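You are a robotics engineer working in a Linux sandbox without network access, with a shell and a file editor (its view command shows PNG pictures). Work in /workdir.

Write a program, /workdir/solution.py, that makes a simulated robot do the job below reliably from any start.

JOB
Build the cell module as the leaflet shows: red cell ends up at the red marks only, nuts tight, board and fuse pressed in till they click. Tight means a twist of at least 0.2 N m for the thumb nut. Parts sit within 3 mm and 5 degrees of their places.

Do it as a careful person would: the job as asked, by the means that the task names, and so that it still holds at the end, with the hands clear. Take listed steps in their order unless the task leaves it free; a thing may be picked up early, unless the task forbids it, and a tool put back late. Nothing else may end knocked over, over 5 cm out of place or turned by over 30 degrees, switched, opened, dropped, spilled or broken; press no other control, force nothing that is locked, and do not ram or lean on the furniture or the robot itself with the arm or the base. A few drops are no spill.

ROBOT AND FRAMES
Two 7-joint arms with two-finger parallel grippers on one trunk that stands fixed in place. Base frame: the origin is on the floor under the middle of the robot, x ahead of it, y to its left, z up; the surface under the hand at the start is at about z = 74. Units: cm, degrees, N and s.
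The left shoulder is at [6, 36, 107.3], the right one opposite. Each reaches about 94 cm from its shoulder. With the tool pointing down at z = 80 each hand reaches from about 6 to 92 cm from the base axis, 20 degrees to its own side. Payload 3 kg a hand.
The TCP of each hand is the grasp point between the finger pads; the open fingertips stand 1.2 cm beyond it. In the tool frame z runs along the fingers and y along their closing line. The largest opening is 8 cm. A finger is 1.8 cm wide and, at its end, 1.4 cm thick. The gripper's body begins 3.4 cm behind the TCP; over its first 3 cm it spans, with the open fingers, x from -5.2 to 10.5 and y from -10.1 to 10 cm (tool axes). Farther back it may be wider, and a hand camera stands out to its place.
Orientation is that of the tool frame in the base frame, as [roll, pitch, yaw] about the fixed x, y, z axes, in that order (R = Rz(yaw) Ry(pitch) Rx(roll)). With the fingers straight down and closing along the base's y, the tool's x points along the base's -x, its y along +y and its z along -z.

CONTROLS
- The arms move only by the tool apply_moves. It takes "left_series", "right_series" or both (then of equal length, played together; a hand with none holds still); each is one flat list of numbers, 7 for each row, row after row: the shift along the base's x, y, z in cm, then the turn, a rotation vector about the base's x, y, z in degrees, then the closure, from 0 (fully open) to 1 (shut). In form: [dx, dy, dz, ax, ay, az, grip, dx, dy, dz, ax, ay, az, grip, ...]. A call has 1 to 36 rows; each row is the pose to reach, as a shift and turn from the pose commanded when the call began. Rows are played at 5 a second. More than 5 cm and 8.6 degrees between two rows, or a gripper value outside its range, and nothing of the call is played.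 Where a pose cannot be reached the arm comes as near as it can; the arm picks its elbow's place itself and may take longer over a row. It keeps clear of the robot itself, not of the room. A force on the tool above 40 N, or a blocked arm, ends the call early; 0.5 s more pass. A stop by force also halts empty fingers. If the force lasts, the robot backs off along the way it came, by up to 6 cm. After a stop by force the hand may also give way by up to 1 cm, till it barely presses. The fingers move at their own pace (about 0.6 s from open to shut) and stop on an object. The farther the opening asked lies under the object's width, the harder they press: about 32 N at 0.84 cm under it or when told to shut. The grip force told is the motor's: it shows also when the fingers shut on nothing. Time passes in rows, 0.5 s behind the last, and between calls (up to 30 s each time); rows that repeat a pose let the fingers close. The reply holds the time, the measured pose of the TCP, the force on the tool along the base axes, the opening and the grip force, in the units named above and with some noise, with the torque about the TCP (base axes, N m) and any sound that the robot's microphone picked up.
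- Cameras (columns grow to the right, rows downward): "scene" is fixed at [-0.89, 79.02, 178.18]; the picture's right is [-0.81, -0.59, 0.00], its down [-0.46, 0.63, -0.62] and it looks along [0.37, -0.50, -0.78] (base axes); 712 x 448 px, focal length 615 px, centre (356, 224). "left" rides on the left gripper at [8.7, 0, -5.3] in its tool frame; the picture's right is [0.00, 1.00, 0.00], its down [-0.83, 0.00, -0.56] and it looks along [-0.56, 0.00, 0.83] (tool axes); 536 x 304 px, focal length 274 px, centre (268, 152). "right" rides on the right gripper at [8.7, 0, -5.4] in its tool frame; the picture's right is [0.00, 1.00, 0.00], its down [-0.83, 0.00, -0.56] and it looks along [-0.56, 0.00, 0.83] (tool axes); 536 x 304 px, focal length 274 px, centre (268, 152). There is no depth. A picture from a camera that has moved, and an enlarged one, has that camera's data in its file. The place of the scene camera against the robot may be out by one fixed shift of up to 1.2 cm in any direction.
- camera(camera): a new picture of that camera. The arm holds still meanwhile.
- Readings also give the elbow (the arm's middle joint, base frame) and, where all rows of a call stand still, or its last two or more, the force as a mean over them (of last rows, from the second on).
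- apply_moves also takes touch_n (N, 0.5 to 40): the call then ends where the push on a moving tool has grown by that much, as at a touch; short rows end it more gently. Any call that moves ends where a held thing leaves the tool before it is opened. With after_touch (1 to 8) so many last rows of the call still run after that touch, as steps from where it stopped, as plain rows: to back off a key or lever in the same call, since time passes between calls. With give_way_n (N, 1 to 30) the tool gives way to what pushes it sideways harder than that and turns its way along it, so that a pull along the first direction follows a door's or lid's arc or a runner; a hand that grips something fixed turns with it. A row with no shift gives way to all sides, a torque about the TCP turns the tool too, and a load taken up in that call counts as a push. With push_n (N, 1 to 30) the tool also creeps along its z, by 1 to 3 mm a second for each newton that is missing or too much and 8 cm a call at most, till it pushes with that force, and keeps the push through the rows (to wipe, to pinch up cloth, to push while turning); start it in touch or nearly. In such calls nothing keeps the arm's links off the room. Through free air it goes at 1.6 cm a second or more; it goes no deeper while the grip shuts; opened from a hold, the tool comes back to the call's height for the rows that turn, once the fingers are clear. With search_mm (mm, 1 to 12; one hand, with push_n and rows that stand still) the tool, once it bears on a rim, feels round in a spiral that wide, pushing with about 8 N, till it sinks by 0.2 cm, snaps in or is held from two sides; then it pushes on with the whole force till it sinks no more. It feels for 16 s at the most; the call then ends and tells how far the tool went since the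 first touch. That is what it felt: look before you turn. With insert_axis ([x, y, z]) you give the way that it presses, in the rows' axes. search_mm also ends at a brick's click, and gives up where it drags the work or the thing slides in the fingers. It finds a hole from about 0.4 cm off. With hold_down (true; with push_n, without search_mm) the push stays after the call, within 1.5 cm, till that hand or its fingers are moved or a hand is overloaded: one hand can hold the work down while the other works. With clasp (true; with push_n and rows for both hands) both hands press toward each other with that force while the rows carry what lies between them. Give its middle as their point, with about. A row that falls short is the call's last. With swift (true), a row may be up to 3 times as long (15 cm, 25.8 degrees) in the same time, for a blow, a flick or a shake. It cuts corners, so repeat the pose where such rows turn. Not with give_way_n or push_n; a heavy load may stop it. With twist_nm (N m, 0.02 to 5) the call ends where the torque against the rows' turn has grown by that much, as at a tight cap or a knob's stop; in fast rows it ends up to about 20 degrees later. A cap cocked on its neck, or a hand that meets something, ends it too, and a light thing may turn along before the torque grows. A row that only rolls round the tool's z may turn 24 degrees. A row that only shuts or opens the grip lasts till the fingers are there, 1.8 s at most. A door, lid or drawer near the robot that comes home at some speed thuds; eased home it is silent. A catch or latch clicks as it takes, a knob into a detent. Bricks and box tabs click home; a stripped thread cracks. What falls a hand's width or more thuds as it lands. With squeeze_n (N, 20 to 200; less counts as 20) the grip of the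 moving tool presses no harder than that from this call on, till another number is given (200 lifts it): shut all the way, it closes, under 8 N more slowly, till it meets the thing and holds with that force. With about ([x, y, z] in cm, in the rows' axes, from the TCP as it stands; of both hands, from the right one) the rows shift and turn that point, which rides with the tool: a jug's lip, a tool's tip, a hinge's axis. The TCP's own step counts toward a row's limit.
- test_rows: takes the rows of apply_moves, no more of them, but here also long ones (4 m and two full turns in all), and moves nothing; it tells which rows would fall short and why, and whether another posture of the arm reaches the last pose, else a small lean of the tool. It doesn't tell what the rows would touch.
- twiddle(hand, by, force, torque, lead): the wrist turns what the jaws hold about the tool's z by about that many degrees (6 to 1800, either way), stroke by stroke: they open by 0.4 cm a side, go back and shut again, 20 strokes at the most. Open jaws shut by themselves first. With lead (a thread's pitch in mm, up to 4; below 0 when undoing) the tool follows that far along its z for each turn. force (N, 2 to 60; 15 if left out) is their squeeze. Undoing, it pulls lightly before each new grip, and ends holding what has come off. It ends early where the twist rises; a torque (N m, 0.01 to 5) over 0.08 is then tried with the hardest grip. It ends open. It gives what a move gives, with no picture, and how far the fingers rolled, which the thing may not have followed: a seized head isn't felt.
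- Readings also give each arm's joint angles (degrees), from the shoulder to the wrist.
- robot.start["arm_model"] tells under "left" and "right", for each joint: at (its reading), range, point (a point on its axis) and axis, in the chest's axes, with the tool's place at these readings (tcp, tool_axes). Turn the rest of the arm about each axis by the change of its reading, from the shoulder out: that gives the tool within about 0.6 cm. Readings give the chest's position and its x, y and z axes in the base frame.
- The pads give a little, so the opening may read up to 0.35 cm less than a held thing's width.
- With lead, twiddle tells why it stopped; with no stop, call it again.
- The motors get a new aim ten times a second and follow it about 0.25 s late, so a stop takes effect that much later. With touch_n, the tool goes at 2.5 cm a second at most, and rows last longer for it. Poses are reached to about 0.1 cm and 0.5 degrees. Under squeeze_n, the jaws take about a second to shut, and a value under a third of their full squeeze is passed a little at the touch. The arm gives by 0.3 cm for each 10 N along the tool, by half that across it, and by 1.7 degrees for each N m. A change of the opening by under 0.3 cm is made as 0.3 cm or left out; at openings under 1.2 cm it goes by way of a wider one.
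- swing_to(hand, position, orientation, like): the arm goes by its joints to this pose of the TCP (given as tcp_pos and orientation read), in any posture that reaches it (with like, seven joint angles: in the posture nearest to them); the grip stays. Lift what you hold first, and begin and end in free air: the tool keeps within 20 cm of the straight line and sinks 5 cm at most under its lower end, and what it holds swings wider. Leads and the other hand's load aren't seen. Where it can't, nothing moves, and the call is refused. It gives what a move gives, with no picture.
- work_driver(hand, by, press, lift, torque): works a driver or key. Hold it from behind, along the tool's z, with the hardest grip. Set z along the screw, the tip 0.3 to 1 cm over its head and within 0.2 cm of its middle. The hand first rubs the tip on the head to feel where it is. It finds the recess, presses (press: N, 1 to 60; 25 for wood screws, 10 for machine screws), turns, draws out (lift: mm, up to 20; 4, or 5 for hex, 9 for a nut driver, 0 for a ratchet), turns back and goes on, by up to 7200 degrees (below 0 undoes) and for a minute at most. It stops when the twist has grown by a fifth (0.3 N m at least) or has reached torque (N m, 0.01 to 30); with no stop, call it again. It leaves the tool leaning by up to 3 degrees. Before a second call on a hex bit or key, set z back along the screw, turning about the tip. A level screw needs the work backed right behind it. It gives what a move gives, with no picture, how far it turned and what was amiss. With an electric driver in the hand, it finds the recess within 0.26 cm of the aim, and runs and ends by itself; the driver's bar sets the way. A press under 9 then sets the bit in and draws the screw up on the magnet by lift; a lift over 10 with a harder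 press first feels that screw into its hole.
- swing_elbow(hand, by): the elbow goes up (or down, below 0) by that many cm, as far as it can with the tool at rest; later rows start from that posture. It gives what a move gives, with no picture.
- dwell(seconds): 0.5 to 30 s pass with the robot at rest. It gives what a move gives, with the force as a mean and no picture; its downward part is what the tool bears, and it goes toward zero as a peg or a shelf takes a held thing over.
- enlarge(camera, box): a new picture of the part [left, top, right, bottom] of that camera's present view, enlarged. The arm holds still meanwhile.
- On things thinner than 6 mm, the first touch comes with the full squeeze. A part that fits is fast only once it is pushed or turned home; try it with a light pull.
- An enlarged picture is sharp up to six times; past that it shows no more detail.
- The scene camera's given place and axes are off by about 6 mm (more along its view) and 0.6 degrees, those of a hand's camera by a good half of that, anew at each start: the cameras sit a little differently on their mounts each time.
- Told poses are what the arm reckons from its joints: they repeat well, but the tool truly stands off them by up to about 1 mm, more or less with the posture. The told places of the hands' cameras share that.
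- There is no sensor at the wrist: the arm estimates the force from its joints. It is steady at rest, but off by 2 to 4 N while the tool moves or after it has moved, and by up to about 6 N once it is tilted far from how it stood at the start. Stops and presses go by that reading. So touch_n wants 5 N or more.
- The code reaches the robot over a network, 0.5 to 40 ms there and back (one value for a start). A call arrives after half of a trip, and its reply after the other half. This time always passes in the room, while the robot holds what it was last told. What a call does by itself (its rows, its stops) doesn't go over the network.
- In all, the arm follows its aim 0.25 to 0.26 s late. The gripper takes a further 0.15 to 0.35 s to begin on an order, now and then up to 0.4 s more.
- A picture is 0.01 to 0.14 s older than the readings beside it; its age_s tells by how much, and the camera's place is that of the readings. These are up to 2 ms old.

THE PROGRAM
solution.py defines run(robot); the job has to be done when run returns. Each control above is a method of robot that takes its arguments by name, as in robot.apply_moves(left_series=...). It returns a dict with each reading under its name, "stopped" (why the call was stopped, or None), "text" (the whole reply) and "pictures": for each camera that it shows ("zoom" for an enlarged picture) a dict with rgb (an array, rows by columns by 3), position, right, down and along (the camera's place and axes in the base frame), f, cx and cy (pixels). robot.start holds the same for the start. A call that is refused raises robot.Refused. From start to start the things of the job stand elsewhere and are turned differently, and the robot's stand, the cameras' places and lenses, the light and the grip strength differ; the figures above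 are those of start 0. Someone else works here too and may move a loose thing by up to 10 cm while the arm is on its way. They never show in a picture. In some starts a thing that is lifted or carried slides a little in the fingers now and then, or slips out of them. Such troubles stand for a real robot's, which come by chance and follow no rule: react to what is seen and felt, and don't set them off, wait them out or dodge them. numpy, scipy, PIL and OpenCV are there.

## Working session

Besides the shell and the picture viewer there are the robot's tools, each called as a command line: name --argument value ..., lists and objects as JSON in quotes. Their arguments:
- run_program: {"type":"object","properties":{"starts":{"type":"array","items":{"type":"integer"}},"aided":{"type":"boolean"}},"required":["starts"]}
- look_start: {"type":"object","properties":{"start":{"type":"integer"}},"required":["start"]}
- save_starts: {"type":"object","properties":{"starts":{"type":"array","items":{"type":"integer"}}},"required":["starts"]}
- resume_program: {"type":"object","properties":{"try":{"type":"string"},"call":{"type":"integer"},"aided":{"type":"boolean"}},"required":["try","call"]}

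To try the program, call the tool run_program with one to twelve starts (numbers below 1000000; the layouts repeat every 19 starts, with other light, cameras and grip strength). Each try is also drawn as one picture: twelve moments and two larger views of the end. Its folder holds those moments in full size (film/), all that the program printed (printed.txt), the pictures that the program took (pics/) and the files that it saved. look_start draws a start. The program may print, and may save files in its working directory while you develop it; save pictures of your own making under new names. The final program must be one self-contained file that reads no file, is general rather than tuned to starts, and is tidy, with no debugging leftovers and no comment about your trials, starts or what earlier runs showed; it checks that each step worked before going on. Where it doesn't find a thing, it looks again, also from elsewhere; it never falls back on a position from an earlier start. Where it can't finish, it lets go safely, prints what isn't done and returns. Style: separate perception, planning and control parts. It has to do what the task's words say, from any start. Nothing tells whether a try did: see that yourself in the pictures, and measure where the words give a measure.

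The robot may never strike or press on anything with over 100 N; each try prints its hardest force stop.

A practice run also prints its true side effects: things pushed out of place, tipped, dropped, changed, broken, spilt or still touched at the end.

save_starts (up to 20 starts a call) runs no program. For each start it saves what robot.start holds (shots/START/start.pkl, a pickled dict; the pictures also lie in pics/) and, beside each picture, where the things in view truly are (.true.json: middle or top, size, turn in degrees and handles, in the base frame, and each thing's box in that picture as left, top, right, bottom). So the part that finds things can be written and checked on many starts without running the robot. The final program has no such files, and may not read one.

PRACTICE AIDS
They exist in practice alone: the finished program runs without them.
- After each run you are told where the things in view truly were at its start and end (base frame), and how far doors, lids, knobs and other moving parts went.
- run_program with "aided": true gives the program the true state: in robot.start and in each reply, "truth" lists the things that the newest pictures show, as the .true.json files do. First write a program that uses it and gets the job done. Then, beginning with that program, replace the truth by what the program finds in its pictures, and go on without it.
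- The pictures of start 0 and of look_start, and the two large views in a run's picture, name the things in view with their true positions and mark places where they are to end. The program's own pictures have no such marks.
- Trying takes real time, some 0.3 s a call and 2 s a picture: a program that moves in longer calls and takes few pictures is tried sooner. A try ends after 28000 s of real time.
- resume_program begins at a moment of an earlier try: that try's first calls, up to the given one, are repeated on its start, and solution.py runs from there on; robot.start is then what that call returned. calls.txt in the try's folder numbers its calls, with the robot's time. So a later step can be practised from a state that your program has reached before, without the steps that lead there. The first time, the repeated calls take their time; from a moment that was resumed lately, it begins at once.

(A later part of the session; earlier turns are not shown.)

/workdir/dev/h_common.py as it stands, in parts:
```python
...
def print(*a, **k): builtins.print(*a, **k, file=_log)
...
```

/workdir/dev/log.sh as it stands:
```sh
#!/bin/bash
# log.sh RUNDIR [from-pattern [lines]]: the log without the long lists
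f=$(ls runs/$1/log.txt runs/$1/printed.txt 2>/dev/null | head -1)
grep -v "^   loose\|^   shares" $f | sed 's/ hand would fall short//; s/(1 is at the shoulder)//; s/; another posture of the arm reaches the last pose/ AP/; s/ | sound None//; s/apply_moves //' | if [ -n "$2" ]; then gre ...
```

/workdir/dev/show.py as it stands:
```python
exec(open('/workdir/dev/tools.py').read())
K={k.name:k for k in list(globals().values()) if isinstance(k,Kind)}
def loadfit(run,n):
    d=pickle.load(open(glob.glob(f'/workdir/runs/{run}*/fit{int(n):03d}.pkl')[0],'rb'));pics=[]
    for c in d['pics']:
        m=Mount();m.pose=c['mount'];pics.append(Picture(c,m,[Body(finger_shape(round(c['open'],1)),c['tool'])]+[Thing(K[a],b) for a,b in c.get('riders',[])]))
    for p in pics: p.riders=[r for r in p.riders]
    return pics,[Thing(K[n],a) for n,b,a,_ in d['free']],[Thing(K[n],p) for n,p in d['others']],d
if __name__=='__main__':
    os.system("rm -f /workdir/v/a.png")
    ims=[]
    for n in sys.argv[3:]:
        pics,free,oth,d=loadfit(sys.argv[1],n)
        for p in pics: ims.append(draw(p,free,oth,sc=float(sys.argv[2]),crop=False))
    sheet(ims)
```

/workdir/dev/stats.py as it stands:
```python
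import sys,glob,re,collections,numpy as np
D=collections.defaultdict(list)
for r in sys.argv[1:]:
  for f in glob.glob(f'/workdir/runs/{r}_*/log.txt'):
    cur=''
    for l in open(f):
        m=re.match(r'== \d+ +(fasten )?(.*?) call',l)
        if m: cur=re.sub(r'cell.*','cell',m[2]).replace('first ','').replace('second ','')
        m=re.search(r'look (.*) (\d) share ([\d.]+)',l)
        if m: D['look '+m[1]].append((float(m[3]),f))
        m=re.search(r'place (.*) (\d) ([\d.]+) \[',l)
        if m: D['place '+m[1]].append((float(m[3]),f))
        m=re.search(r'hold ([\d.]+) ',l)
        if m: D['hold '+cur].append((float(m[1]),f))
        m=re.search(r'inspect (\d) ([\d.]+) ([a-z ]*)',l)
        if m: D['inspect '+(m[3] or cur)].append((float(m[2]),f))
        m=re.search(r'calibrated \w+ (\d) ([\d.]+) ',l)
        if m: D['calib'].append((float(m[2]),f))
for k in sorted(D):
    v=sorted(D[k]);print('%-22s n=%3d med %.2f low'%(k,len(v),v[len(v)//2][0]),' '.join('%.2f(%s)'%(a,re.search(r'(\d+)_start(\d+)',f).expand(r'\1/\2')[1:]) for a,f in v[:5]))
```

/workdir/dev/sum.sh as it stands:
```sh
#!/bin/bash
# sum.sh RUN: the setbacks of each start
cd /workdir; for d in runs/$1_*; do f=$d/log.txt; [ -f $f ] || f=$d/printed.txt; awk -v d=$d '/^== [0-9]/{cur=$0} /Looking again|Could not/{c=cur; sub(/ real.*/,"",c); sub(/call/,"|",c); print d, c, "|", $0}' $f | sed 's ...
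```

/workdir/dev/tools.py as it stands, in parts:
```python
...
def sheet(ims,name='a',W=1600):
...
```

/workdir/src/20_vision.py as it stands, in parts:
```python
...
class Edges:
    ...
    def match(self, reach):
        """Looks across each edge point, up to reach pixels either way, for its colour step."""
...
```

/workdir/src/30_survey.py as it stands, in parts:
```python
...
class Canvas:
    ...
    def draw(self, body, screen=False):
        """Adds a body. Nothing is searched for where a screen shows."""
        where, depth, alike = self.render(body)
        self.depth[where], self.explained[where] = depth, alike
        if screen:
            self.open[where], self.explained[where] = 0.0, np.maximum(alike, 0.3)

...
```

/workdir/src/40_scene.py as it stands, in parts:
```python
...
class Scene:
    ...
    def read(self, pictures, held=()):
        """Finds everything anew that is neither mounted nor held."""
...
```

run_program --starts '[41,42,43,44,45,46,47,48]' --aided true

```text
start 41: the program ran to its end; ended at 1822 s after 1093 calls; force stops 0; side effects: none; picture: runs/061_start41/film.png
truly, at the start (base frame, cm): battery base middle [50.6, -13.8, 79.4], turned 83.0 degrees; battery cell middle [47.5, 14.0, 77.9], turned 90.0 degrees; battery cell middle [37.5, 10.0, 77.9], turned 137.0 degrees; battery cell middle [59.9, 12.2, 75.0], turned 92.0 degrees; battery cell middle [42.5, 14.0, 77.9], turned -129.0 degrees; battery cell middle [31.2, 19.1, 77.5], turned -4.0 degrees; battery cell middle [47.5, 6.0, 77.9], turned -35.0 degrees; battery cell middle [42.5, 6.0, 77.9], turned 12.0 degrees; battery cell middle [42.5, 27.0, 77.5], turned -7.0 degrees; battery cell middle [37.5, 6.0, 77.9], turned 106.0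 degrees; battery cell middle [51.1, 1.1, 77.5], turned -9.0 degrees; battery cell middle [42.5, 10.0, 77.9], turned -160.0 degrees; battery cell middle [37.5, 14.0, 77.9], turned -113.0 degrees; battery cell middle [47.5, 18.0, 77.9], turned -66.0 degrees; long contact strip middle [34.6, -24.9, 74.7], turned -122.0 degrees; short contact strip middle [33.6, -44.4, 74.7], turned -105.0 degrees
truly, at the end (base frame, cm): battery base middle [50.6, -13.9, 79.4], turned 83.0 degrees; battery cell middle [49.0, -11.2, 78.2], turned 56.0 degrees; battery cell middle [48.0, -18.6, 78.2], turned -151.0 degrees; battery cell middle [48.3, -16.1, 78.2], turned -42.0 degrees; battery cell middle [53.4, -6.7, 78.2], turned -30.0 degrees; battery cell middle [51.6, -21.5, 78.2], turned -17.0 degrees; battery cell middle [49.3, -8.8, 78.2], turned -168.0 degrees; battery cell middle [47.8, -21.1, 78.2], turned -120.0 degrees; battery cell middle [48.7, -13.7, 78.2], turned -88.0 degrees; long contact strip middle [52.5, -14.2, 81.9], turned 83.0 degrees; short contact strip middle [48.5, -14.9, 81.8], turned -97.0 degrees; clamp bar middle [50.6, -14.0, 83.6], turned 83.0 degrees; thumb nut middle [49.3, -24.0, 84.2], turned -33.0 degrees; thumb nut middle [51.9, -3.8, 84.1], turned 124.0 degrees; protection board middle [50.3, -16.0, 84.4], turned 83.0 degrees; fuse middle [39.4, -32.0, 74.4], turned -1.0 degrees
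END call 1093 real 1041 recoveries 7 ['fuse']

start 42: the program ran to its end; ended at 2011 s after 1142 calls; force stops 0; side effects: none; picture: runs/061_start42/film.png
truly, at the start (base frame, cm): battery base middle [65.0, -2.4, 79.4], turned -86.0 degrees; battery cell middle [58.2, 27.6, 77.9], turned 97.0 degrees; battery cell middle [48.8, 22.3, 77.9], turned 144.0 degrees; battery cell middle [63.7, 24.2, 77.9], turned -169.0 degrees; battery cell middle [53.2, 26.9, 77.9], turned -122.0 degrees; battery cell middle [47.8, 30.3, 77.9], turned -75.0 degrees; battery cell middle [59.2, 19.6, 77.9], turned -28.0 degrees; battery cell middle [51.4, 9.9, 77.5], turned 143.0 degrees; battery cell middle [77.1, 31.4, 77.5], turned -56.0 degrees; battery cell middle [49.3, 18.4, 77.9], turned 113.0 degrees; battery cell middle [64.2, 20.3, 77.9], turned 160.0 degrees; battery cell middle [53.7, 23.0, 77.9], turned -153.0 degrees; battery cell middle [48.3, 26.3, 77.9], turned -106.0 degrees; battery cell middle [57.7, 31.5, 77.9], turned -59.0 degrees; long contact strip middle [43.9, -15.6, 74.7], turned -92.0 degrees; short contact strip middle [54.0, -27.7, 74.7], turned 109.0 degrees
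truly, at the end (base frame, cm): battery base middle [65.1, -2.4, 79.4], turned -86.0 degrees; battery cell middle [63.2, -5.0, 78.2], turned 71.0 degrees; battery cell middle [62.8, 2.4, 78.2], turned 133.0 degrees; battery cell middle [63.6, -10.0, 78.2], turned 169.0 degrees; battery cell middle [66.7, 2.7, 78.2], turned -39.0 degrees; battery cell middle [62.7, 4.9, 78.2], turned 148.0 degrees; battery cell middle [66.6, 5.2, 78.2], turned -77.0 degrees; battery cell middle [63.1, -2.5, 78.2], turned 104.0 degrees; battery cell middle [63.4, -7.5, 78.2], turned -180.0 degrees; battery cell middle [62.9, 0.0, 78.2], turned -132.0 degrees; long contact strip middle [63.1, -2.5, 81.8], turned -86.0 degrees; short contact strip middle [67.0, -1.0, 81.8], turned 94.0 degrees; clamp bar middle [65.1, -2.3, 83.6], turned -86.0 degrees; thumb nut middle [65.7, -12.6, 84.1], turned 29.0 degrees; thumb nut middle [64.4, 7.8, 84.1], turned 158.0 degrees; protection board middle [65.0, -0.3, 84.4], turned -87.0 degrees
END call 1142 real 1337 recoveries 6 []

start 43: the program ran to its end; ended at 1705 s after 992 calls; force stops 0; side effects: none; picture: runs/061_start43/film.png
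truly, at the start (base frame, cm): battery base middle [64.6, 0.6, 79.4], turned -94.0 degrees; battery cell middle [61.8, 28.4, 77.9], turned 94.0 degrees; battery cell middle [52.1, 23.6, 77.9], turned 141.0 degrees; battery cell middle [67.0, 24.8, 77.9], turned -172.0 degrees; battery cell middle [56.8, 28.0, 77.9], turned -125.0 degrees; battery cell middle [51.8, 38.4, 77.5], turned 172.0 degrees; battery cell middle [62.4, 20.4, 77.9], turned -31.0 degrees; battery cell middle [57.4, 20.0, 77.9], turned 16.0 degrees; battery cell middle [60.0, 41.5, 77.5], turned -128.0 degrees; battery cell middle [52.4, 19.7, 77.9], turned 110.0 degrees; battery cell middle [67.3, 20.8, 77.9], turned 157.0 degrees; battery cell middle [57.1, 24.0, 77.9], turned -156.0 degrees; battery cell middle [47.4, 38.9, 77.5], turned -84.0 degrees; battery cell middle [61.5, 32.4, 77.9], turned -62.0 degrees; long contact strip middle [45.9, -27.3, 74.7], turned 89.0 degrees; short contact strip middle [52.5, -31.5, 74.7], turned -99.0 degrees
truly, at the end (base frame, cm): battery base middle [64.5, 0.7, 79.4], turned -95.0 degrees; battery cell middle [67.1, 8.0, 78.2], turned 74.0 degrees; battery cell middle [66.0, -4.4, 78.2], turned 121.0 degrees; battery cell middle [62.0, -6.5, 78.2], turned 154.0 degrees; battery cell middle [63.0, 5.8, 78.2], turned -145.0 degrees; battery cell middle [62.8, 3.4, 78.2], turned 138.0 degrees; battery cell middle [62.2, -4.1, 78.2], turned -50.0 degrees; battery cell middle [63.2, 8.3, 78.2], turned 30.0 degrees; battery cell middle [62.4, -1.6, 78.2], turned 137.0 degrees; battery cell middle [62.6, 0.9, 78.2], turned -176.0 degrees; battery cell middle [66.9, 5.5, 78.2], turned -81.0 degrees; long contact strip middle [62.6, 0.9, 81.9], turned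 -95.0 degrees; short contact strip middle [66.6, 1.8, 81.8], turned -95.0 degrees; clamp bar middle [64.6, 0.8, 83.6], turned -95.0 degrees; thumb nut middle [63.7, -9.4, 84.1], turned -127.0 degrees; thumb nut middle [65.4, 10.9, 84.2], turned 24.0 degrees
END call 992 real 1006 recoveries 2 ['first nut']

start 44: the program ran to its end; ended at 1348 s after 768 calls; force stops 0; side effects: none; picture: runs/061_start44/film.png
truly, at the start (base frame, cm): battery base middle [55.1, -6.0, 79.4], turned 6.0 degrees; battery cell middle [62.5, 29.0, 77.9], turned 90.0 degrees; battery cell middle [52.5, 25.0, 77.9], turned 137.0 degrees; battery cell middle [67.5, 25.0, 77.9], turned -176.0 degrees; battery cell middle [57.5, 29.0, 77.9], turned -129.0 degrees; battery cell middle [54.8, 39.5, 77.5], turned 161.0 degrees; battery cell middle [62.5, 21.0, 77.9], turned -35.0 degrees; battery cell middle [57.5, 21.0, 77.9], turned 12.0 degrees; battery cell middle [73.9, 35.5, 77.5], turned -115.0 degrees; battery cell middle [52.5, 21.0, 77.9], turned 106.0 degrees; battery cell middle [64.7, 7.2, 77.5], turned -76.0 degrees; battery cell middle [57.5, 25.0, 77.9], turned -160.0 degrees; battery cell middle [44.6, 23.1, 77.5], turned 163.0 degrees; battery cell middle [62.5, 33.0, 77.9], turned -66.0 degrees; long contact strip middle [49.7, -23.2, 74.7], turned -106.0 degrees; short contact strip middle [62.0, -42.0, 74.7], turned -3.0 degrees
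truly, at the end (base frame, cm): battery base middle [54.9, -6.1, 79.4], turned 5.0 degrees; battery cell middle [47.4, -4.8, 78.2], turned 36.0 degrees; battery cell middle [59.6, -3.7, 78.2], turned 127.0 degrees; battery cell middle [52.2, -4.4, 78.2], turned 144.0 degrees; battery cell middle [49.9, -4.6, 78.2], turned -169.0 degrees; battery cell middle [47.7, -8.7, 78.2], turned 107.0 degrees; battery cell middle [57.2, -4.0, 78.2], turned -140.0 degrees; battery cell middle [54.7, -4.2, 78.2], turned -120.0 degrees; long contact strip middle [55.1, -8.0, 81.9], turned 5.0 degrees; short contact strip middle [53.5, -4.2, 81.8], turned 5.0 degrees; clamp bar middle [54.9, -6.0, 83.6], turned 5.0 degrees; thumb nut middle [44.8, -7.0, 84.2], turned 86.0 degrees; thumb nut middle [65.1, -5.2, 84.1], turned -103.0 degrees; protection board middle [52.9, -6.2, 84.4], turned 5.0 degrees; fuse middle [60.5, -5.5, 85.2], turned 5.0 degrees; orange shop t-shirt middle [76.3, -74.9, 78.6], its own corners (two of the hem, then the upper outer ends) [[87.7, -75.5, 74.7], [74.6, -77.4, 74.6], [86.3, -64.8, 75.1], [83.4, -81.9, 74.6]], the middle of its top edge [63.0, -72.2, 74.8], 13% lying open
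END call 768 real 776 recoveries 0 []

start 45: the program ran to its end; ended at 1345 s after 790 calls; force stops 0; side effects: none; picture: runs/061_start45/film.png
truly, at the start (base frame, cm): battery base middle [62.2, -0.9, 79.4], turned -109.0 degrees; battery cell middle [62.2, 30.6, 77.9], turned 95.0 degrees; battery cell middle [52.6, 25.7, 77.9], turned 142.0 degrees; battery cell middle [67.5, 27.0, 77.9], turned -171.0 degrees; battery cell middle [57.2, 30.2, 77.9], turned -124.0 degrees; battery cell middle [45.4, 23.2, 77.5], turned -165.0 degrees; battery cell middle [62.9, 22.6, 77.9], turned -30.0 degrees; battery cell middle [58.9, 16.1, 77.5], turned -46.0 degrees; battery cell middle [66.8, 35.0, 77.9], turned 64.0 degrees; battery cell middle [52.9, 21.8, 77.9], turned 111.0 degrees; battery cell middle [66.8, 15.3, 77.5], turned 127.0 degrees; battery cell middle [57.5, 26.2, 77.9], turned -155.0 degrees; battery cell middle [45.2, 28.3, 77.5], turned 112.0 degrees; battery cell middle [61.8, 34.6, 77.9], turned -61.0 degrees; long contact strip middle [45.7, -31.1, 74.7], turned -88.0 degrees; short contact strip middle [52.3, -27.9, 74.7], turned 88.0 degrees
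truly, at the end (base frame, cm): battery base middle [62.3, -0.9, 79.4], turned -109.0 degrees; battery cell middle [62.8, 6.7, 78.2], turned 76.0 degrees; battery cell middle [64.1, -1.6, 78.2], turned 123.0 degrees; battery cell middle [61.2, 2.0, 78.2], turned 171.0 degrees; battery cell middle [65.7, 3.1, 78.2], turned -143.0 degrees; battery cell middle [59.7, -2.7, 78.2], turned 176.0 degrees; battery cell middle [60.4, -0.3, 78.2], turned -49.0 degrees; battery cell middle [58.1, -7.4, 78.2], turned -65.0 degrees; battery cell middle [63.4, -3.9, 78.2], turned 30.0 degrees; battery cell middle [58.8, -5.0, 78.2], turned 92.0 degrees; battery cell middle [66.5, 5.5, 78.2], turned 123.0 degrees; battery cell middle [62.0, 4.4, 78.2], turned -174.0 degrees; battery cell middle [64.9, 0.8, 78.2], turned 93.0 degrees; battery cell middle [62.5, -6.2, 78.2], turned -95.0 degrees; long contact strip middle [60.4, -0.3, 81.9], turned -108.0 degrees; short contact strip middle [64.5, -0.4, 81.8], turned 71.0 degrees
END call 790 real 834 recoveries 1 []

start 46: the program ran to its end; ended at 1945 s after 1144 calls; force stops 0; side effects: none; picture: runs/061_start46/film.png
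truly, at the start (base frame, cm): battery base middle [59.1, -10.1, 79.4], turned 76.0 degrees; battery cell middle [54.9, 20.9, 77.9], turned 83.0 degrees; battery cell middle [44.4, 18.2, 77.9], turned 130.0 degrees; battery cell middle [71.2, 16.2, 77.5], turned 174.0 degrees; battery cell middle [49.9, 21.5, 77.9], turned -136.0 degrees; battery cell middle [45.5, 26.1, 77.9], turned -89.0 degrees; battery cell middle [53.9, 12.9, 77.9], turned -42.0 degrees; battery cell middle [48.7, -0.2, 77.5], turned -171.0 degrees; battery cell middle [75.9, 16.8, 77.5], turned 142.0 degrees; battery cell middle [43.9, 14.2, 77.9], turned 99.0 degrees; battery cell middle [57.4, 5.9, 77.5], turned 142.0 degrees; battery cell middle [49.4, 17.5, 77.9], turned -167.0 degrees; battery cell middle [45.0, 22.1, 77.9], turned -120.0 degrees; battery cell middle [55.4, 24.8, 77.9], turned -73.0 degrees; long contact strip middle [42.0, -19.9, 74.7], turned 76.0 degrees; short contact strip middle [45.0, -35.0, 74.7], turned 6.0 degrees
truly, at the end (base frame, cm): battery base middle [59.2, -10.1, 79.4], turned 76.0 degrees; battery cell middle [58.6, -4.8, 78.2], turned 116.0 degrees; battery cell middle [57.9, -7.2, 78.2], turned 147.0 degrees; battery cell middle [56.1, -14.4, 78.2], turned -165.0 degrees; battery cell middle [55.5, -16.8, 78.2], turned -118.0 degrees; battery cell middle [59.3, -17.7, 78.2], turned 176.0 degrees; battery cell middle [56.6, -12.0, 78.2], turned 128.0 degrees; battery cell middle [63.0, -3.3, 78.2], turned -134.0 degrees; battery cell middle [57.3, -9.6, 78.2], turned -103.0 degrees; long contact strip middle [61.0, -10.5, 81.9], turned 76.0 degrees; short contact strip middle [57.0, -10.8, 81.8], turned 75.0 degrees; clamp bar middle [59.1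, -10.1, 83.6], turned 76.0 degrees; thumb nut middle [56.6, -19.9, 84.2], turned -113.0 degrees; thumb nut middle [61.7, -0.2, 84.1], turned -99.0 degrees; protection board middle [58.6, -12.0, 84.4], turned 76.0 degrees; fuse middle [60.6, -4.7, 85.1], turned 76.0 degrees
END call 1144 real 1258 recoveries 10 []

start 47: the program ran to its end; ended at 1395 s after 812 calls; force stops 0; side effects: none; picture: runs/061_start47/film.png
truly, at the start (base frame, cm): battery base middle [60.4, -12.4, 79.4], turned -82.0 degrees; battery cell middle [53.6, 27.3, 77.5], turned 33.0 degrees; battery cell middle [49.0, 10.9, 77.9], turned 142.0 degrees; battery cell middle [63.9, 12.3, 77.9], turned -171.0 degrees; battery cell middle [53.6, 15.3, 77.9], turned -124.0 degrees; battery cell middle [46.1, 31.9, 77.5], turned 157.0 degrees; battery cell middle [59.3, 7.8, 77.9], turned -30.0 degrees; battery cell middle [54.3, 7.3, 77.9], turned 17.0 degrees; battery cell middle [59.6, 31.1, 77.5], turned 133.0 degrees; battery cell middle [49.4, 6.9, 77.9], turned 111.0 degrees; battery cell middle [64.3, 8.3, 77.9], turned 158.0 degrees; battery cell middle [54.0, 11.3, 77.9], turned -155.0 degrees; battery cell middle [48.6, 14.8, 77.9], turned -108.0 degrees; battery cell middle [58.2, 19.8, 77.9], turned -61.0 degrees; long contact strip middle [42.2, -22.9, 74.7], turned 98.0 degrees; short contact strip middle [46.5, -41.0, 74.7], turned 131.0 degrees
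truly, at the end (base frame, cm): battery base middle [60.5, -12.4, 79.4], turned -82.0 degrees; battery cell middle [58.3, -10.2, 78.2], turned -4.0 degrees; battery cell middle [58.6, -12.7, 78.2], turned 135.0 degrees; battery cell middle [59.0, -15.1, 78.2], turned 167.0 degrees; battery cell middle [57.9, -7.8, 78.2], turned -145.0 degrees; battery cell middle [61.4, -4.7, 78.2], turned 120.0 degrees; battery cell middle [59.6, -20.0, 78.2], turned -5.0 degrees; battery cell middle [59.3, -17.5, 78.2], turned 89.0 degrees; battery cell middle [57.7, -5.4, 78.2], turned -115.0 degrees; long contact strip middle [58.6, -12.7, 81.8], turned -82.0 degrees; short contact strip middle [62.3, -10.9, 81.8], turned 97.0 degrees; clamp bar middle [60.6, -12.4, 83.6], turned -82.0 degrees; thumb nut middle [61.9, -22.5, 84.1], turned -110.0 degrees; thumb nut middle [59.1, -2.3, 84.1], turned -159.0 degrees; protection board middle [60.3, -10.4, 84.4], turned -82.0 degrees; fuse middle [61.4, -17.9, 85.1], turned -83.0 degrees
END call 812 real 855 recoveries 1 ['first nut']

start 48: the program ran to its end; ended at 1023 s after 719 calls; force stops 0; side effects: none; picture: runs/061_start48/film.png
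truly, at the start (base frame, cm): battery base middle [56.4, 0.8, 79.4], turned -89.0 degrees; battery cell middle [52.5, 29.0, 77.9], turned 90.0 degrees; battery cell middle [42.5, 25.0, 77.9], turned 137.0 degrees; battery cell middle [65.7, 29.8, 77.5], turned -83.0 degrees; battery cell middle [47.5, 29.0, 77.9], turned -129.0 degrees; battery cell middle [42.5, 33.0, 77.9], turned -82.0 degrees; battery cell middle [52.5, 21.0, 77.9], turned -35.0 degrees; battery cell middle [43.0, 5.5, 77.5], turned -69.0 degrees; battery cell middle [59.0, 38.5, 77.5], turned -173.0 degrees; battery cell middle [42.5, 21.0, 77.9], turned 106.0 degrees; battery cell middle [58.2, 15.3, 77.5], turned 56.0 degrees; battery cell middle [47.5, 25.0, 77.9], turned -160.0 degrees; battery cell middle [42.5, 29.0, 77.9], turned -113.0 degrees; battery cell middle [52.5, 33.0, 77.9], turned -66.0 degrees; long contact strip middle [38.3, -32.0, 74.7], turned 86.0 degrees; short contact strip middle [44.5, -10.9, 74.7], turned -90.0 degrees
truly, at the end (base frame, cm): battery base middle [56.4, 0.8, 79.4], turned -89.0 degrees; battery cell middle [54.4, 3.2, 78.2], turned -112.0 degrees; battery cell middle [58.5, -4.1, 78.2], turned -158.0 degrees; battery cell middle [58.2, 8.3, 78.2], turned -110.0 degrees; battery cell middle [54.4, 5.6, 78.2], turned -48.0 degrees; battery cell middle [54.7, -6.7, 78.2], turned -83.0 degrees; battery cell middle [54.5, 0.7, 78.2], turned 93.0 degrees; battery cell middle [54.3, 8.1, 78.2], turned 42.0 degrees; battery cell middle [54.6, -4.3, 78.2], turned 171.0 degrees; battery cell middle [54.6, -1.7, 78.2], turned -141.0 degrees; long contact strip middle [54.5, 0.7, 81.8], turned -88.0 degrees; short contact strip middle [58.4, 2.1,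 81.8], turned -89.0 degrees; clamp bar middle [56.4, 0.7, 83.6], turned -88.0 degrees; thumb nut middle [38.2, 2.5, 74.7], turned -28.0 degrees; thumb nut middle [37.7, -2.8, 74.7], turned -7.0 degrees; protection board middle [60.0, -22.0, 74.6], turned -90.0 degrees
END call 719 real 709 recoveries 8 ['blue strip']
```

```bash
cd /workdir; dev/sum.sh 061; python3 dev/stats.py 061
```

```text
41 == 19 fuse | 782 | a way for the left arm. x8
42 == 4 cell 3 of the long row | 152 | the cell, which slipped out of the fingers. 
42 == 10 cell 3 of the short row | 333 | the cell, which slipped out of the fingers. 
42 == 12 cell 1 of the short row | 419 | the cell, which slipped out of the fingers. 
42 == 14 orange strip | 572 | the long strip, which is not in its seat. 
42 == 14 orange strip | 647 | the long strip, which had to be pushed free. 
42 == 18 board | 992 | the board, which slipped out of the fingers. 
43 == 15 clamp bar | 517 | strange 4.4 a thing that was moved. 
43 == 16 first nut | 639 | the nut, which is not in its seat. 
45 == 15 clamp bar | 435 | the clamp bar. 
46 == 7 cell 1 of the short row | 229 | the cell, which slipped out of the fingers. 
46 == 9 cell 3 of the short row | 313 | the cell, which slipped out of the fingers. 
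46 == 18 board | 805 | what the right hand met on its way down. 
46 == 18 board | 848 | a way to take the board. x4
46 == 18 board | 925 | the board, which slipped out of the fingers. 
46 == 19 fuse | 993 | the fuse, which slipped out of the fingers. 
46 == 19 fuse | 1071 | strange 131.8 a thing that was moved. 
47 == 16 first nut | 479 | the nut, which is not in its seat. 
48 == 0 cell 7 of the long row | 57 | the cell, which slipped out of the fingers. 
48 == 15 clamp bar | 496 | the clamp bar, which is not in its seat. 
48 == 15 clamp bar | 496 | the base. x2
48 == 15 clamp bar | 496 | the short strip, which is not in its seat. 
48 == 15 clamp bar | 496 | the base. x4
calib                  n= 16 med 0.93 low 0.46(61/48) 0.89(61/42) 0.90(61/43) 0.91(61/45) 0.91(61/47)
hold blue strip        n=  9 med 0.86 low 0.70(61/48) 0.81(61/47) 0.84(61/45) 0.86(61/43) 0.86(61/46)
hold board             n= 14 med 0.78 low 0.33(61/46) 0.40(61/45) 0.45(61/42) 0.48(61/45) 0.57(61/46)
hold cell              n=113 med 0.92 low 0.28(61/42) 0.29(61/42) 0.52(61/41) 0.52(61/41) 0.69(61/42)
hold clamp bar         n= 16 med 0.80 low 0.04(61/43) 0.06(61/43) 0.18(61/43) 0.21(61/43) 0.22(61/43)
hold fuse              n= 13 med 0.89 low 0.47(61/46) 0.61(61/46) 0.64(61/42) 0.65(61/47) 0.81(61/44)
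hold nut               n= 15 med 0.90 low 0.87(61/45) 0.88(61/42) 0.88(61/44) 0.88(61/44) 0.89(61/42)
hold orange strip      n= 15 med 0.86 low 0.42(61/42) 0.50(61/42) 0.56(61/48) 0.73(61/42) 0.78(61/43)
inspect board          n=  6 med 0.46 low 0.40(61/47) 0.46(61/42) 0.46(61/43) 0.46(61/45) 0.47(61/46)
inspect cell           n=104 med 0.82 low 0.55(61/43) 0.62(61/43) 0.67(61/45) 0.67(61/47) 0.68(61/43)
inspect clamp bar      n= 10 med 0.83 low 0.69(61/48) 0.81(61/42) 0.81(61/43) 0.81(61/47) 0.82(61/47)
inspect fuse           n=  6 med 0.79 low 0.70(61/43) 0.78(61/42) 0.79(61/44) 0.79(61/46) 0.79(61/47)
inspect long strip     n= 11 med 0.83 low 0.11(61/42) 0.72(61/43) 0.77(61/45) 0.78(61/45) 0.81(61/42)
inspect nut            n= 28 med 0.77 low 0.60(61/46) 0.62(61/44) 0.63(61/41) 0.64(61/47) 0.66(61/46)
inspect short strip    n= 13 med 0.90 low 0.00(61/48) 0.83(61/43) 0.84(61/48) 0.86(61/47) 0.87(61/45)
look board             n= 12 med 0.59 low 0.50(61/42) 0.50(61/42) 0.57(61/45) 0.57(61/46) 0.58(61/43)
look cell              n=117 med 0.85 low 0.30(61/46) 0.63(61/48) 0.67(61/44) 0.68(61/47) 0.69(61/43)
look clamp bar         n= 12 med 0.96 low 0.42(61/43) 0.87(61/43) 0.90(61/43) 0.95(61/45) 0.96(61/41)
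look fuse              n= 21 med 0.82 low 0.68(61/43) 0.71(61/45) 0.74(61/46) 0.78(61/41) 0.79(61/41)
look long strip        n= 14 med 0.91 low 0.78(61/42) 0.85(61/42) 0.87(61/48) 0.88(61/42) 0.89(61/41)
look nut               n= 15 med 0.87 low 0.82(61/41) 0.82(61/47) 0.84(61/45) 0.84(61/45) 0.85(61/46)
look short strip       n=  9 med 0.60 low 0.52(61/43) 0.52(61/48) 0.53(61/45) 0.57(61/42) 0.60(61/44)
place base             n=233 med 0.95 low 0.68(61/47) 0.70(61/46) 0.73(61/47) 0.74(61/46) 0.77(61/42)
place clamp bar        n= 48 med 0.81 low 0.60(61/43) 0.65(61/44) 0.67(61/47) 0.68(61/43) 0.70(61/42)
place fuse stand       n=  1 med 0.99 low 0.99(61/46)
```

```bash
cd /workdir; W=230 dev/log.sh 061_start41 "== 19" 16; echo ------; W=200 dev/log.sh 061_start48 | grep -A3 -B3 calibrated | head -20; W=200 dev/log.sh 061_start48 "== 15" 14; echo -----; W=200 dev/log.sh 061_start47 "== 16" 30 | grep -v "screw\|wring";  W=200 dev/log.sh 061_start47 | tail -5; W=200 dev/log.sh 061_start43 | tail -5
```

```text
== 19  fuse call 757 real 797
  strange 0.0  [111]  look fuse 3 share 0.82 [-0.03 -0.02  0.02] [ 51.43 -38.95  74.44] 91 [0.23]
  gripped right 2.8 [0.  0.  0.5] 0 [  2.9 -90.   -0.    0.   -0.    0.    0.    0.5] [ 0.02 -0.   -0.03]
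  [112]  hold 0.83 [ 0.01 -0.02 -0.04] [ 0.08 -0.08 -0.05]
  strange 0.0  put down False 0.01075349991577923
== 19  fuse call 782 real 812
  strange 0.0  [113]  look fuse 3 share 0.83 [-0.05 -0.06  0.01] [ 39.95 -32.06  74.44] 91 [0.32]
   call 798 test: left: row 10, 11, 12, 13, 14 (row 10: the arm would meet the other arm; short by 1.4 cm and 14.0 degrees AP)
   call 799 test: left: row 10, 11, 12, 13, 14 (row 10: the arm would meet the other arm; short by 0.4 cm and 5.0 degrees AP)
   call 800 test: left: row 5, 6, 7, 8, 9, 10, 11, 12, 13, 14, 15 (row 5: the arm would meet the other arm; short by 0.8 cm and 7.0 degrees AP)
Looking again for a way for the left arm.
== recover 1 call 800
== 19  fuse call 823 real 842
  strange 0.0  [114]  look fuse 3 share 0.78 [ 0.03 -0.01 -0.04] [ 39.95 -32.04  74.44] 92 [0.31]
   call 837 test: left: row 9, 10, 11, 12, 13, 14 (row 9: the arm would meet the other arm; short by 0.3 cm and 3.0 degrees AP)
   call 838 test: left: row 10, 11, 12, 13, 14 (row 10: the arm would meet the other arm; short by 0.4 cm and 5.0 degrees AP)
   call 839 test: left: row 5, 6, 7, 8, 9, 10, 11, 12, 13, 14, 15 (row 5: the arm would meet the other arm; short by 0.8 cm and 6.0 degrees AP)
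------
  [1]  [2]calibrated right 3 0.46 [0.94 0.93 0.93] [-0.27  0.2   0.66  0.63 -0.11 -0.13] [56.21  0.86 74.02] [-88.53   0.09]
   unwind right [-47.5, -0.2, 30.4, 112.2, 0.2, 67.9, -17.2]
  [3]  [4]calibrated left 3 0.94 [0.94 0.94 0.95] [-0.03  0.    0.56 -0.17 -0.14  0.07] [56.45  0.74 73.97] [-88.53   0.02]
   astray short strip [(False, array([ 44. , -11.1,  75.2]), 11, 1943, np.float64(0.4)), (False, array([ 43.9, -11. ,  74. ]), 1, 2174, np.float64(0.51)), (True, array([ 44.3, -11. ,  74. ]), 0, 2653,
   astray cell [(False, array([65.3, 29.8, 78.2]), 3, 549, np.float64(0.63)), (False, array([52.4, 21.1, 78.1]), 177, 421, np.float64(0.61)), (True, array([52.6, 28.9, 77.9]), 0, 716, np.float64(0.54)
   astray cell [(False, array([65.3, 29.8, 78.2]), 3, 549, np.float64(0.63)), (False, array([52.5, 21.1, 77.9]), 177, 454, np.float64(0.57)), (True, array([65.2, 29.7, 77.5]), 0, 571, np.float64(0.49)
== 15  clamp bar call 496 real 518
  strange 0.0  [81]  look clamp bar 1 share 0.97 [ 0.61 -0.09  0.11] [ 51.8  -27.54  74.08] 1 [0.61 0.61 0.74]
  gripped right 4.75 [0.  0.  1.3] 0 [  4.8 180.    0.    0.    0.    0.    0.    0. ] [ 0.03 -0.06 -0.04]
  [82]  place base 2 0.82 [ 0.02  0.27  0.1  -0.    0.01  0.36]
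  [83]  hold 0.81 [-0.15  0.01  0.13] [ 0.11 -0.28  0.13]
  seat False -0.06 [-0.5, -0.3, 3.0] [0.03 0.05]
  [84]  inspect 2 0.69 clamp bar [-0.06  0.21 -0.33 -0.31  0.47  0.17]
Looking again for the clamp bar, which is not in its seat.
== recover 1 call 528
Looking again for the base.
== recover 2 call 553
Looking again for the base.
== recover 3 call 578
   astray clamp bar [(False, array([56.3,  0.6, 82.5]), 1, 15150, np.float64(0.59)), (False, array([56.5,  0.6, 83.4]), 178, 12889, np.float64(0.44)), (True, array([56.4,  0.6, 82.5]), 0, 17310, np.fl
   astray nut [(False, array([37.6, -3.6, 75. ]), 77, 246, np.float64(0.32)), (False, array([38.5,  2.7, 74.3]), 43, 295, np.float64(0.58)), (True, array([37.8,  2.4, 74. ]), 0, 322, np.float64(0.5)),
-----
== 16  first nut call 479 real 387
  strange 0.0  [82]  look nut 1 share 0.87 [-0.18 -0.07 -0.01] [45.41 -5.   73.96] 0 [0.96]
  gripped right 2.48 [0.  0.  1.4] None [ 2.5 60.   0.   0.   0.   0.   0.   0. ] [-0.03 -0.03 -0.01]
  [83]  place clamp bar 2 0.82 [ 0.1   0.01 -0.02 -0.   -0.    0.11]
  [84]  hold 0.92 [ 0.02 -0.    0.03] [ 0.02 -0.01  0.01]
   call 503 STOP stopped in row 5 (right hand): touch
  seat True 0.61 [0.1, -0.3, 0.2] [0. 0.]
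  [85]  inspect 2 0.76 nut [-0.04  0.16 -0.27 -0.11 -0.3  -0.05]
Looking again for the nut, which is not in its seat.
== recover 1 call 517
  [86]  inspect 2 0.81 clamp bar [-0.01  0.05 -0.1   0.58  0.48  0.47]
  [87]  inspect 2 0.78 nut [ 0.02  0.11 -0.15 -0.24 -0.18  0.01]
== 17  second nut call 554 real 523
  strange 0.0  [88]  look nut 1 share 0.82 [-0.11 -0.06  0.01] [46.34  1.12 73.98] 0 [0.93]
  gripped right 2.48 [0.  0.  1.4] None [  2.5 105.    0.    0.    0.    0.    0.    0. ] [-0.01  0.04 -0.  ]
  [89]  place clamp bar 2 0.78 [-0.03  0.01  0.08 -0.01  0.   -0.09]
  [90]  hold 0.90 [0.01 0.01 0.07] [-0.03  0.18  0.01]
   call 577 STOP stopped in row 5 (right hand): touch
  seat True 0.58 [0.5, 0.5, -0.5] [-0.03 -0.04]
  [91]  inspect 2 0.67 nut [ 0.08  0.03 -0.22  0.03  0.3   0.06]
== 16 fasten first nut call 592 real 626
  [92]  place clamp bar 2 0.81 [ 0.    0.01 -0.02 -0.    0.   -0.01]
   call 609 STOP stopped in row 19 (right hand): the torque grew by the amount asked; the commanded pose is now the measured one
   push 18.0 True [ 61.58 -19.    86.34] [-2.1, -0.5, 19.5] 
  [105]  inspect 2 0.81 nut [-0.05  0.1  -0.32 -0.14 -0.19 -0.21]
  [106]  inspect 2 0.64 nut [ 0.06 -0.01 -0.14 -0.3   0.62 -0.21]
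  [107]  inspect 2 0.40 board [-0.03  0.06  0.01 -0.42 -0.48  0.02]
  [108]  inspect 2 0.79 fuse [ 0.13  0.09 -0.09  1.22  0.67 -0.17]
   push 18.0 True [64.05 -5.96 86.35] [-1.5, -1.4, 19.2] 
  [138]  inspect 2 0.77 nut [-0.03  0.18 -0.32 -0.41 -0.16 -0.12]
  [139]  inspect 2 0.68 nut [ 0.05  0.02 -0.16 -0.39  0.4  -0.12]
  [140]  inspect 2 0.46 board [-0.09  0.08  0.   -0.28 -0.28 -0.41]
  [141]  inspect 2 0.70 fuse [ 0.14  0.   -0.12  0.3   0.21 -0.92]
```

```bash
cd /workdir; W=190 dev/log.sh 061_start42 "== 14" 34 | grep -v astray; echo ------; W=190 dev/log.sh 061_start46 "== 18" 44| grep -v astray; echo -----; W=190 dev/log.sh 061_start43 "== 15" 26| grep -v astray; echo ----; W=190 dev/log.sh 061_start45 "== 15" 6
```

```text
== 14  orange strip call 572 real 534
  strange 0.0  [88]  look long strip 1 share 0.88 [0.05 0.08 0.01] [ 44.07 -15.52  74.  ] 0 [0.77 0.77 0.75]
  gripped right 2.67 [7.7 0.  1.9] 0 [  2.8 180.    0.    0.    0.    0.    0.    1.9] [ 0.01 -0.    0.  ]
  [89]  place base 2 0.77 [-0.02  0.09  0.03 -0.   -0.   -0.01]
  [90]  hold 0.42 [ 0.   -0.03  0.04] [0.01 0.13 0.15]
  [91]  [92]  [93]  [94]  [95]  [96]  [97]  hold 0.50 [-0.48 -0.03  0.  ] [ 0.01 -0.19  0.11]
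   call 598 STOP stopped in row 4 (right hand): touch
  seat True -0.09 [0.6, -1.7, 2.8] [-0.04  0.03]
  [98]  inspect 2 0.11 long strip [-0.13  0.15  0.   -0.03  0.18 -0.2 ]
Looking again for the long strip, which is not in its seat.
== recover 1 call 606
  [99]  inspect 2 0.95 short strip [ 0.01  0.01  0.   -0.54  0.2  -0.  ]
== 14  orange strip call 637 real 587
  strange 0.0  [100]  look long strip 3 share 0.85 [-0.17 -0.04  0.1 ] [ 63.77 -13.    79.8 ] 33 [0.8  0.8  0.75]
== 14  orange strip call 647 real 632
  shoved 0.0 [59.45 -4.87 81.25] [60.58 -7.65 81.25] [60.43 -7.31 81.24]
Looking again for the long strip, which had to be pushed free.
== recover 2 call 657
  [101]  inspect 2 0.93 short strip [ 0.01  0.02 -0.01 -0.67  0.3   0.07]
== 14  orange strip call 687 real 781
  strange 0.0  [102]  look long strip 3 share 0.78 [-0.11 -0.05 -0.03] [ 63.82 -13.01  79.71] 33 [0.84 0.84 0.84]
  gripped left 2.71 [-7.   0.   0.7] 1 [  2.8 -90.    0.    0.    0.    0.    0.    2.6] [-0.01  0.09  0.04]
  [103]  hold 0.73 [ 0.06  0.   -0.15] [ 0.04 -0.62 -0.03]
  taken over 2.66 2.78 [-1.4, 2.7, -2.3] [-2.8, 0.1, 2.4]
== 14  orange strip call 719 real 844
  [104]  hold 0.95 [ 0.03 -0.   -0.03] [ 0.   -1.85 -0.  ]
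  strange 0.0  put down False 0.07394153362415068
== 14  orange strip call 729 real 850
  strange 0.0  [105]  look long strip 1 share 0.89 [ 0.06 -0.03  0.02] [ 51.06 -23.03  74.02] 0 [0.77 0.77 0.75]
  gripped right 2.67 [7.7 0.  1.9] 0 [  2.8 180.    0.    0.    0.    0.    0.    1.9] [-0.01  0.01 -0.03]
  [106]  place base 2 0.89 [-0.01  0.06  0.03 -0.01 -0.   -0.  ]
  [107]  hold 0.86 [-0.01 -0.01  0.05] [-0.02 -0.05  0.09]
  seat False -0.09 [-2.2, -1.0, 2.3] [-0.02  0.02]
------
== 18  board call 805 real 940
  strange 0.0  [101]  look board 1 share 0.59 [-0.11 -0.15  0.03] [ 63.97 -32.45  73.98] 0 [-0.15 -0.19  0.56]
  gripped right 3.36 [3.  0.  0.6] 1 [ 3.4 90.  -0.  -0.  -0.   0.   0.   1.3] [-0.05 -0.02 -0.01]
  [102]  hold 0.33 [-0.01  0.01 -0.02] [ 0.05  0.13 -0.07]
  [103]  [104]  [105]  [106]  [107]  [108]  [109]  hold 0.57 [ 0.74  0.07 -3.48] [  0.15 -50.03  -0.2 ]
  strange 0.0   call 823 STOP stopped in row 15 (right hand): touch
Looking again for what the right hand met on its way down.
== recover 1 call 823
== 18  board call 848 real 985
Looking again for a way to take the board.
== recover 2 call 848
== 18  board call 873 real 1017
Looking again for a way to take the board.
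== recover 3 call 873
== 18  board call 900 real 1047
Looking again for a way to take the board.
== recover 4 call 900
== 18  board call 925 real 1074
Looking again for a way to take the board.
== recover 5 call 925
   call 930 swing_to STOP stopped (right hand): the held thing left the tool; the commanded pose is now the measured one | sound thud
Looking again for the board, which slipped out of the fingers.
== recover 6 call 931
== 18  board call 958 real 1108
  strange 0.0  [110]  look board 3 share 0.57 [-0.21 -0.24 -0.17] [ 64.01 -43.83  75.62] 1 [-0.03 -0.01  0.65]
  gripped right 3.36 [0.  0.  1.3] 0 [3.4 0.  0.  0.  0.  0.  0.  0. ] [0.06 0.01 0.  ]
  [111]  place clamp bar 2 0.89 [-0.04  0.02 -0.01 -0.   -0.01  0.6 ]
  [112]  hold 0.78 [-0.02 -0.02  0.12] [ 0.05 -1.05 -0.12]
   call 988 STOP stopped in row 3 (right hand): touch
  seat True 0.15 [-3.6, -0.3, 2.8] [ 0.01 -0.04]
   call 989 STOP  | sound snap
   push 18.0 True [ 58.58 -12.06  85.05] [-8.1, -6.3, 17.6] 
== 19  fuse call 993 real 1139
  strange 1.5  [113]  look fuse 3 share 0.74 [ 0.04 -0.06 -0.05] [ 75.92 -36.74  74.4 ] 90 [0.26]
  gripped right 3.04 [0.  0.  0.4] 2 [ 3.1 90.  -0.   0.  -0.  -0.   0.   0.8] [ 0.   -0.02 -0.06]
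   call 1012 STOP stopped in row 16 (right hand): the held thing left the tool; the commanded pose is now the measured one | sound thud
Looking again for the fuse, which slipped out of the fingers.
== recover 1 call 1013
== 19  fuse call 1038 real 1171
  strange 0.0  [114]  look fuse 3 share 0.92 [-0.03 -0.17 -0.02] [ 66.47 -31.33  74.43] 91 [0.21]
  gripped right 2.8 [0.  0.  1.8] 2 [  2.9 180.  -32.    0.    0.    0.    0.    0. ] [ 0.02 -0.01 -0.01]
  [115]  place fuse stand 2 0.99 [-0.07 -0.19  0.03 -0.    0.   -0.04]
  [116]  hold 0.47 [-0.01 -0.   -0.04] [ 0.1   0.01 -0.09]
  [117]  [118]  [119]  [120]  [121]  [122]  [123]  hold 0.61 [ 0.16 -0.09  0.02] [-0.07  5.24  0.22]
-----
== 15  clamp bar call 457 real 388
  strange 0.0  [80]  look clamp bar 1 share 0.87 [-0.07 -0.06  0.  ] [ 69.67 -44.55  73.96] 0 [0.73 0.73 0.8 ]
  gripped right 4.83 [0.  0.  0.5] 1 [ 4.8 90.  16.5 37.8  0.  -0.   0.   4.1] [-0.02  0.05 -0.06]
  [81]  hold 0.04 [ 0.    0.   -0.03] [-0.01  0.12  0.01]
  [82]  [83]  [84]  [85]  [86]  [87]  [88]  hold 0.18 [1.08 0.03 0.4 ] [-0.09 -0.14  0.09]
  put down False 0.0031562816172368002
== 15  clamp bar call 476 real 421
  strange 0.0  [89]  look clamp bar 3 share 0.42 [ 0.02 -1.07  2.06] [ 53.02 -31.74  76.06] 180 [1.09 1.09 0.97]
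== 15  clamp bar call 487 real 426
  gripped right 4.73 [0.  0.  0.5] 1 [ 4.8 90.  -0.   0.   0.   0.1  0.   0.6] [-0.07  0.03  0.  ]
  [90]  hold 0.06 [-0.   -0.01 -0.07] [ 0.01  0.3  -0.09]
  [91]  [92]  [93]  [94]  [95]  [96]  [97]  hold 0.68 [-0.5  -0.01  1.29] [ 0.02  0.04 -0.02]
  taken over 4.76 4.82 [2.1, -1.2, -0.1] [0.9, 1.4, 3.3]
== 15  clamp bar call 508 real 447
  [98]  hold 0.21 [-0.01  0.02  0.19] [-0.02 -0.41  0.27]
  [99]  [100]  [101]  [102]  [103]  [104]  [105]  hold 0.22 [0.25 0.02 0.21] [-0.02 -0.23  0.29]
   call 515 STOP stopped in row 30 (left hand): touch
  put down True 0.9999999999999858
== 15  clamp bar call 517 real 456
  strange 4.4Looking again for a thing that was moved.
== recover 1 call 523
  [106]  inspect 2 0.83 short strip [ 0.04 -0.01 -0.1  -0.45 -0.3   0.02]
  [107]  inspect 2 0.72 long strip [-0.01 -0.   -0.06  0.94  0.09 -0.19]
== 15  clamp bar call 562 real 497
  strange 0.0  [108]  look clamp bar 3 share 0.90 [ 0.05  0.01 -0.04] [ 51.18 -22.23  75.95] 178 [0.8  0.81 1.  ]
  gripped right 4.76 [0.9 0.  0.5] 1 [ 4.8 90.   0.   0.   0.  -0.   0.   0.6] [-0.01 -0.01  0.04]
----
== 15  clamp bar call 435 real 373
  strange 0.0  [78]  look clamp bar 1 share 0.95 [ 0.   -0.04 -0.02] [ 62.47 -31.52  74.02] 0 [0.59 0.59 0.73]
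  gripped right 0.0 [0.  0.  1.3] 0 [  4.8 180.    0.    0.    0.    0.    0.    0. ] [ 0.01 -0.04  0.07]
Looking again for the clamp bar.
== recover 1 call 446
  [79]  inspect 2 0.87 short strip [ 0.    0.01 -0.07 -0.23 -0.01 -0.01]
  [80]  inspect 2 0.78 long strip [-0.01 -0.02  0.    0.3  -0.04  0.14]
```

```bash
cd /workdir; cat > dev/show2.py <<'E'
# show2.py scale RUN:n[,n] ...
exec(open('/workdir/dev/show.py').read().split("if __name__")[0])
os.system("rm -f /workdir/v/a.png");ims=[]
for a in sys.argv[2:]:
    run,ns=a.split(':')
    for n in ns.split(','):
        pics,free,oth,d=loadfit(run,n)
        for p in pics: ims.append(draw(p,free,oth,sc=float(sys.argv[1]),crop=False))
sheet(ims)
E
python3 dev/show2.py 0.66 061_start43:81,89 061_start42:90,97,98 061_start46:102,109
```

```text
(no output)
```

View /workdir/v/a.png

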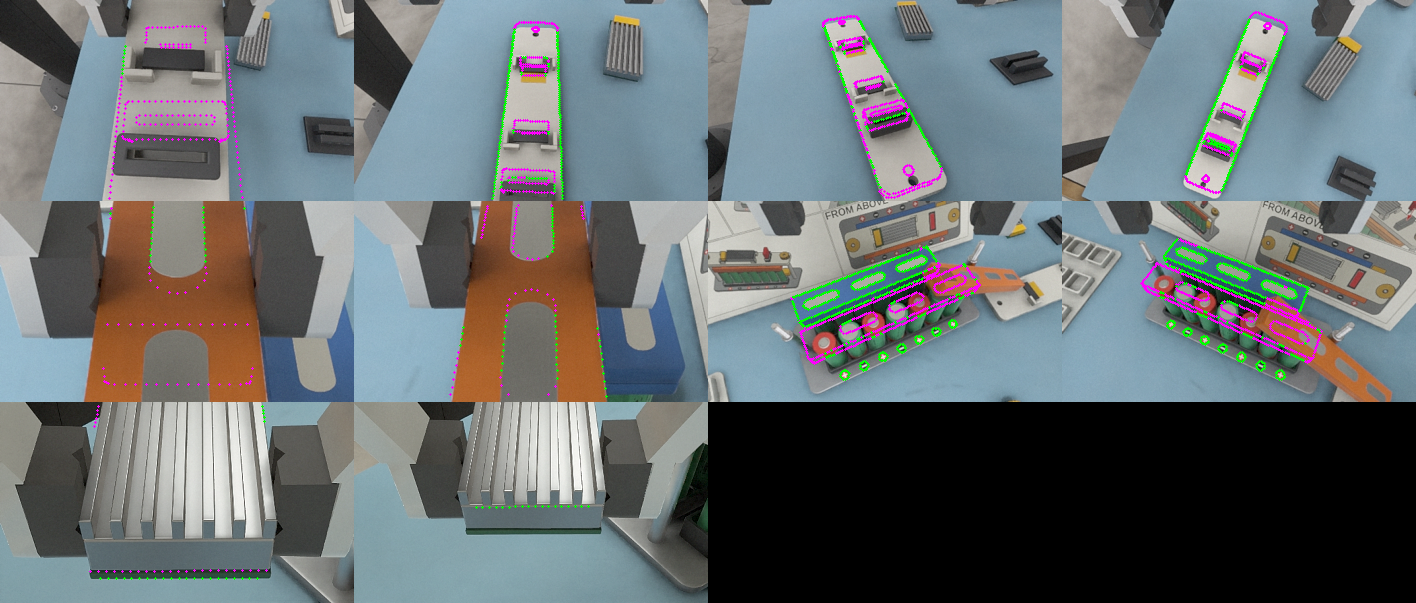

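```bash
cd /workdir; python3 dev/show2.py 0.74 061_start48:2 061_start47:85,105,107; grep -h "inspect 2" runs/04[78]_*/log.txt -B0 | head -0; python3 - <<'E'
import glob,re,numpy as np,collections
D=collections.defaultdict(list)
for f in glob.glob('/workdir/runs/04[78]_*/log.txt')+glob.glob('/workdir/runs/061_*/log.txt'):
    cur=''
    for l in open(f):
        m=re.match(r'== \d+ +(fasten )?(.*?) call',l)
        if m: cur=m[2]
        m=re.search(r'inspect 2 ([\d.]+) ([a-z ]*)\[(.*)\]',l)
        if m: D[f[14:17]+' '+(cur if (not m[2] or m[2].split()[-1] in cur) else 'other '+m[2])].append([float(x) for x in m[3].split()])
for k in sorted(D): a=np.array(D[k]);print(k,len(a),np.median(a,0).round(2)[:3],a.std(0).round(2)[:3],a[:,2].min())
E
```

```text
047 blue strip 9 [ 0.   -0.01 -0.05] [0.02 0.04 0.04] -0.07
047 clamp bar 9 [ 0.    0.03 -0.06] [0.03 0.03 0.03] -0.11
047 first nut 9 [-0.01  0.03 -0.08] [0.02 0.07 0.09] -0.19
047 fuse 1 [-0.08 -0.04  0.16] [0. 0. 0.] 0.16
047 orange strip 9 [ 0.01  0.03 -0.04] [0.01 0.02 0.03] -0.09
047 second nut 9 [ 0.02  0.01 -0.01] [0.04 0.04 0.05] -0.13
048 blue strip 8 [ 0.01  0.02 -0.05] [0.02 0.04 0.03] -0.1
048 clamp bar 7 [-0.01  0.   -0.07] [0.02 0.03 0.02] -0.11
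048 first nut 7 [ 0.    0.08 -0.11] [0.04 0.06 0.06] -0.19
048 orange strip 7 [ 0.03  0.05 -0.04] [0.03 0.04 0.02] -0.08
048 second nut 7 [ 0.03  0.02 -0.08] [0.03 0.05 0.02] -0.11
061 blue strip 8 [ 0.01  0.   -0.02] [0.05 0.06 0.07] -0.2
061 clamp bar 8 [-0.02  0.02 -0.06] [0.02 0.07 0.09] -0.33
061 first nut 9 [ 0.01  0.07 -0.17] [0.03 0.1  0.08] -0.27
061 fuse 6 [ 0.12  0.05 -0.1 ] [0.1  0.03 0.03] -0.12
061 orange strip 11 [ 0.01  0.02 -0.01] [0.05 0.07 0.06] -0.16
061 other board  6 [-0.05  0.06  0.  ] [0.03 0.04 0.09] -0.08
061 other clamp bar  2 [-0.02  0.04 -0.18] [0.01 0.02 0.08] -0.25
061 other long strip  2 [-0.01 -0.01 -0.03] [0.   0.01 0.03] -0.06
061 other nut  12 [-0.   -0.01 -0.15] [0.04 0.09 0.1 ] -0.32
061 other short strip  3 [ 0.    0.01 -0.1 ] [0.08 0.09 0.09] -0.27
061 second nut 7 [ 0.06  0.02 -0.01] [0.03 0.02 0.11] -0.22
```

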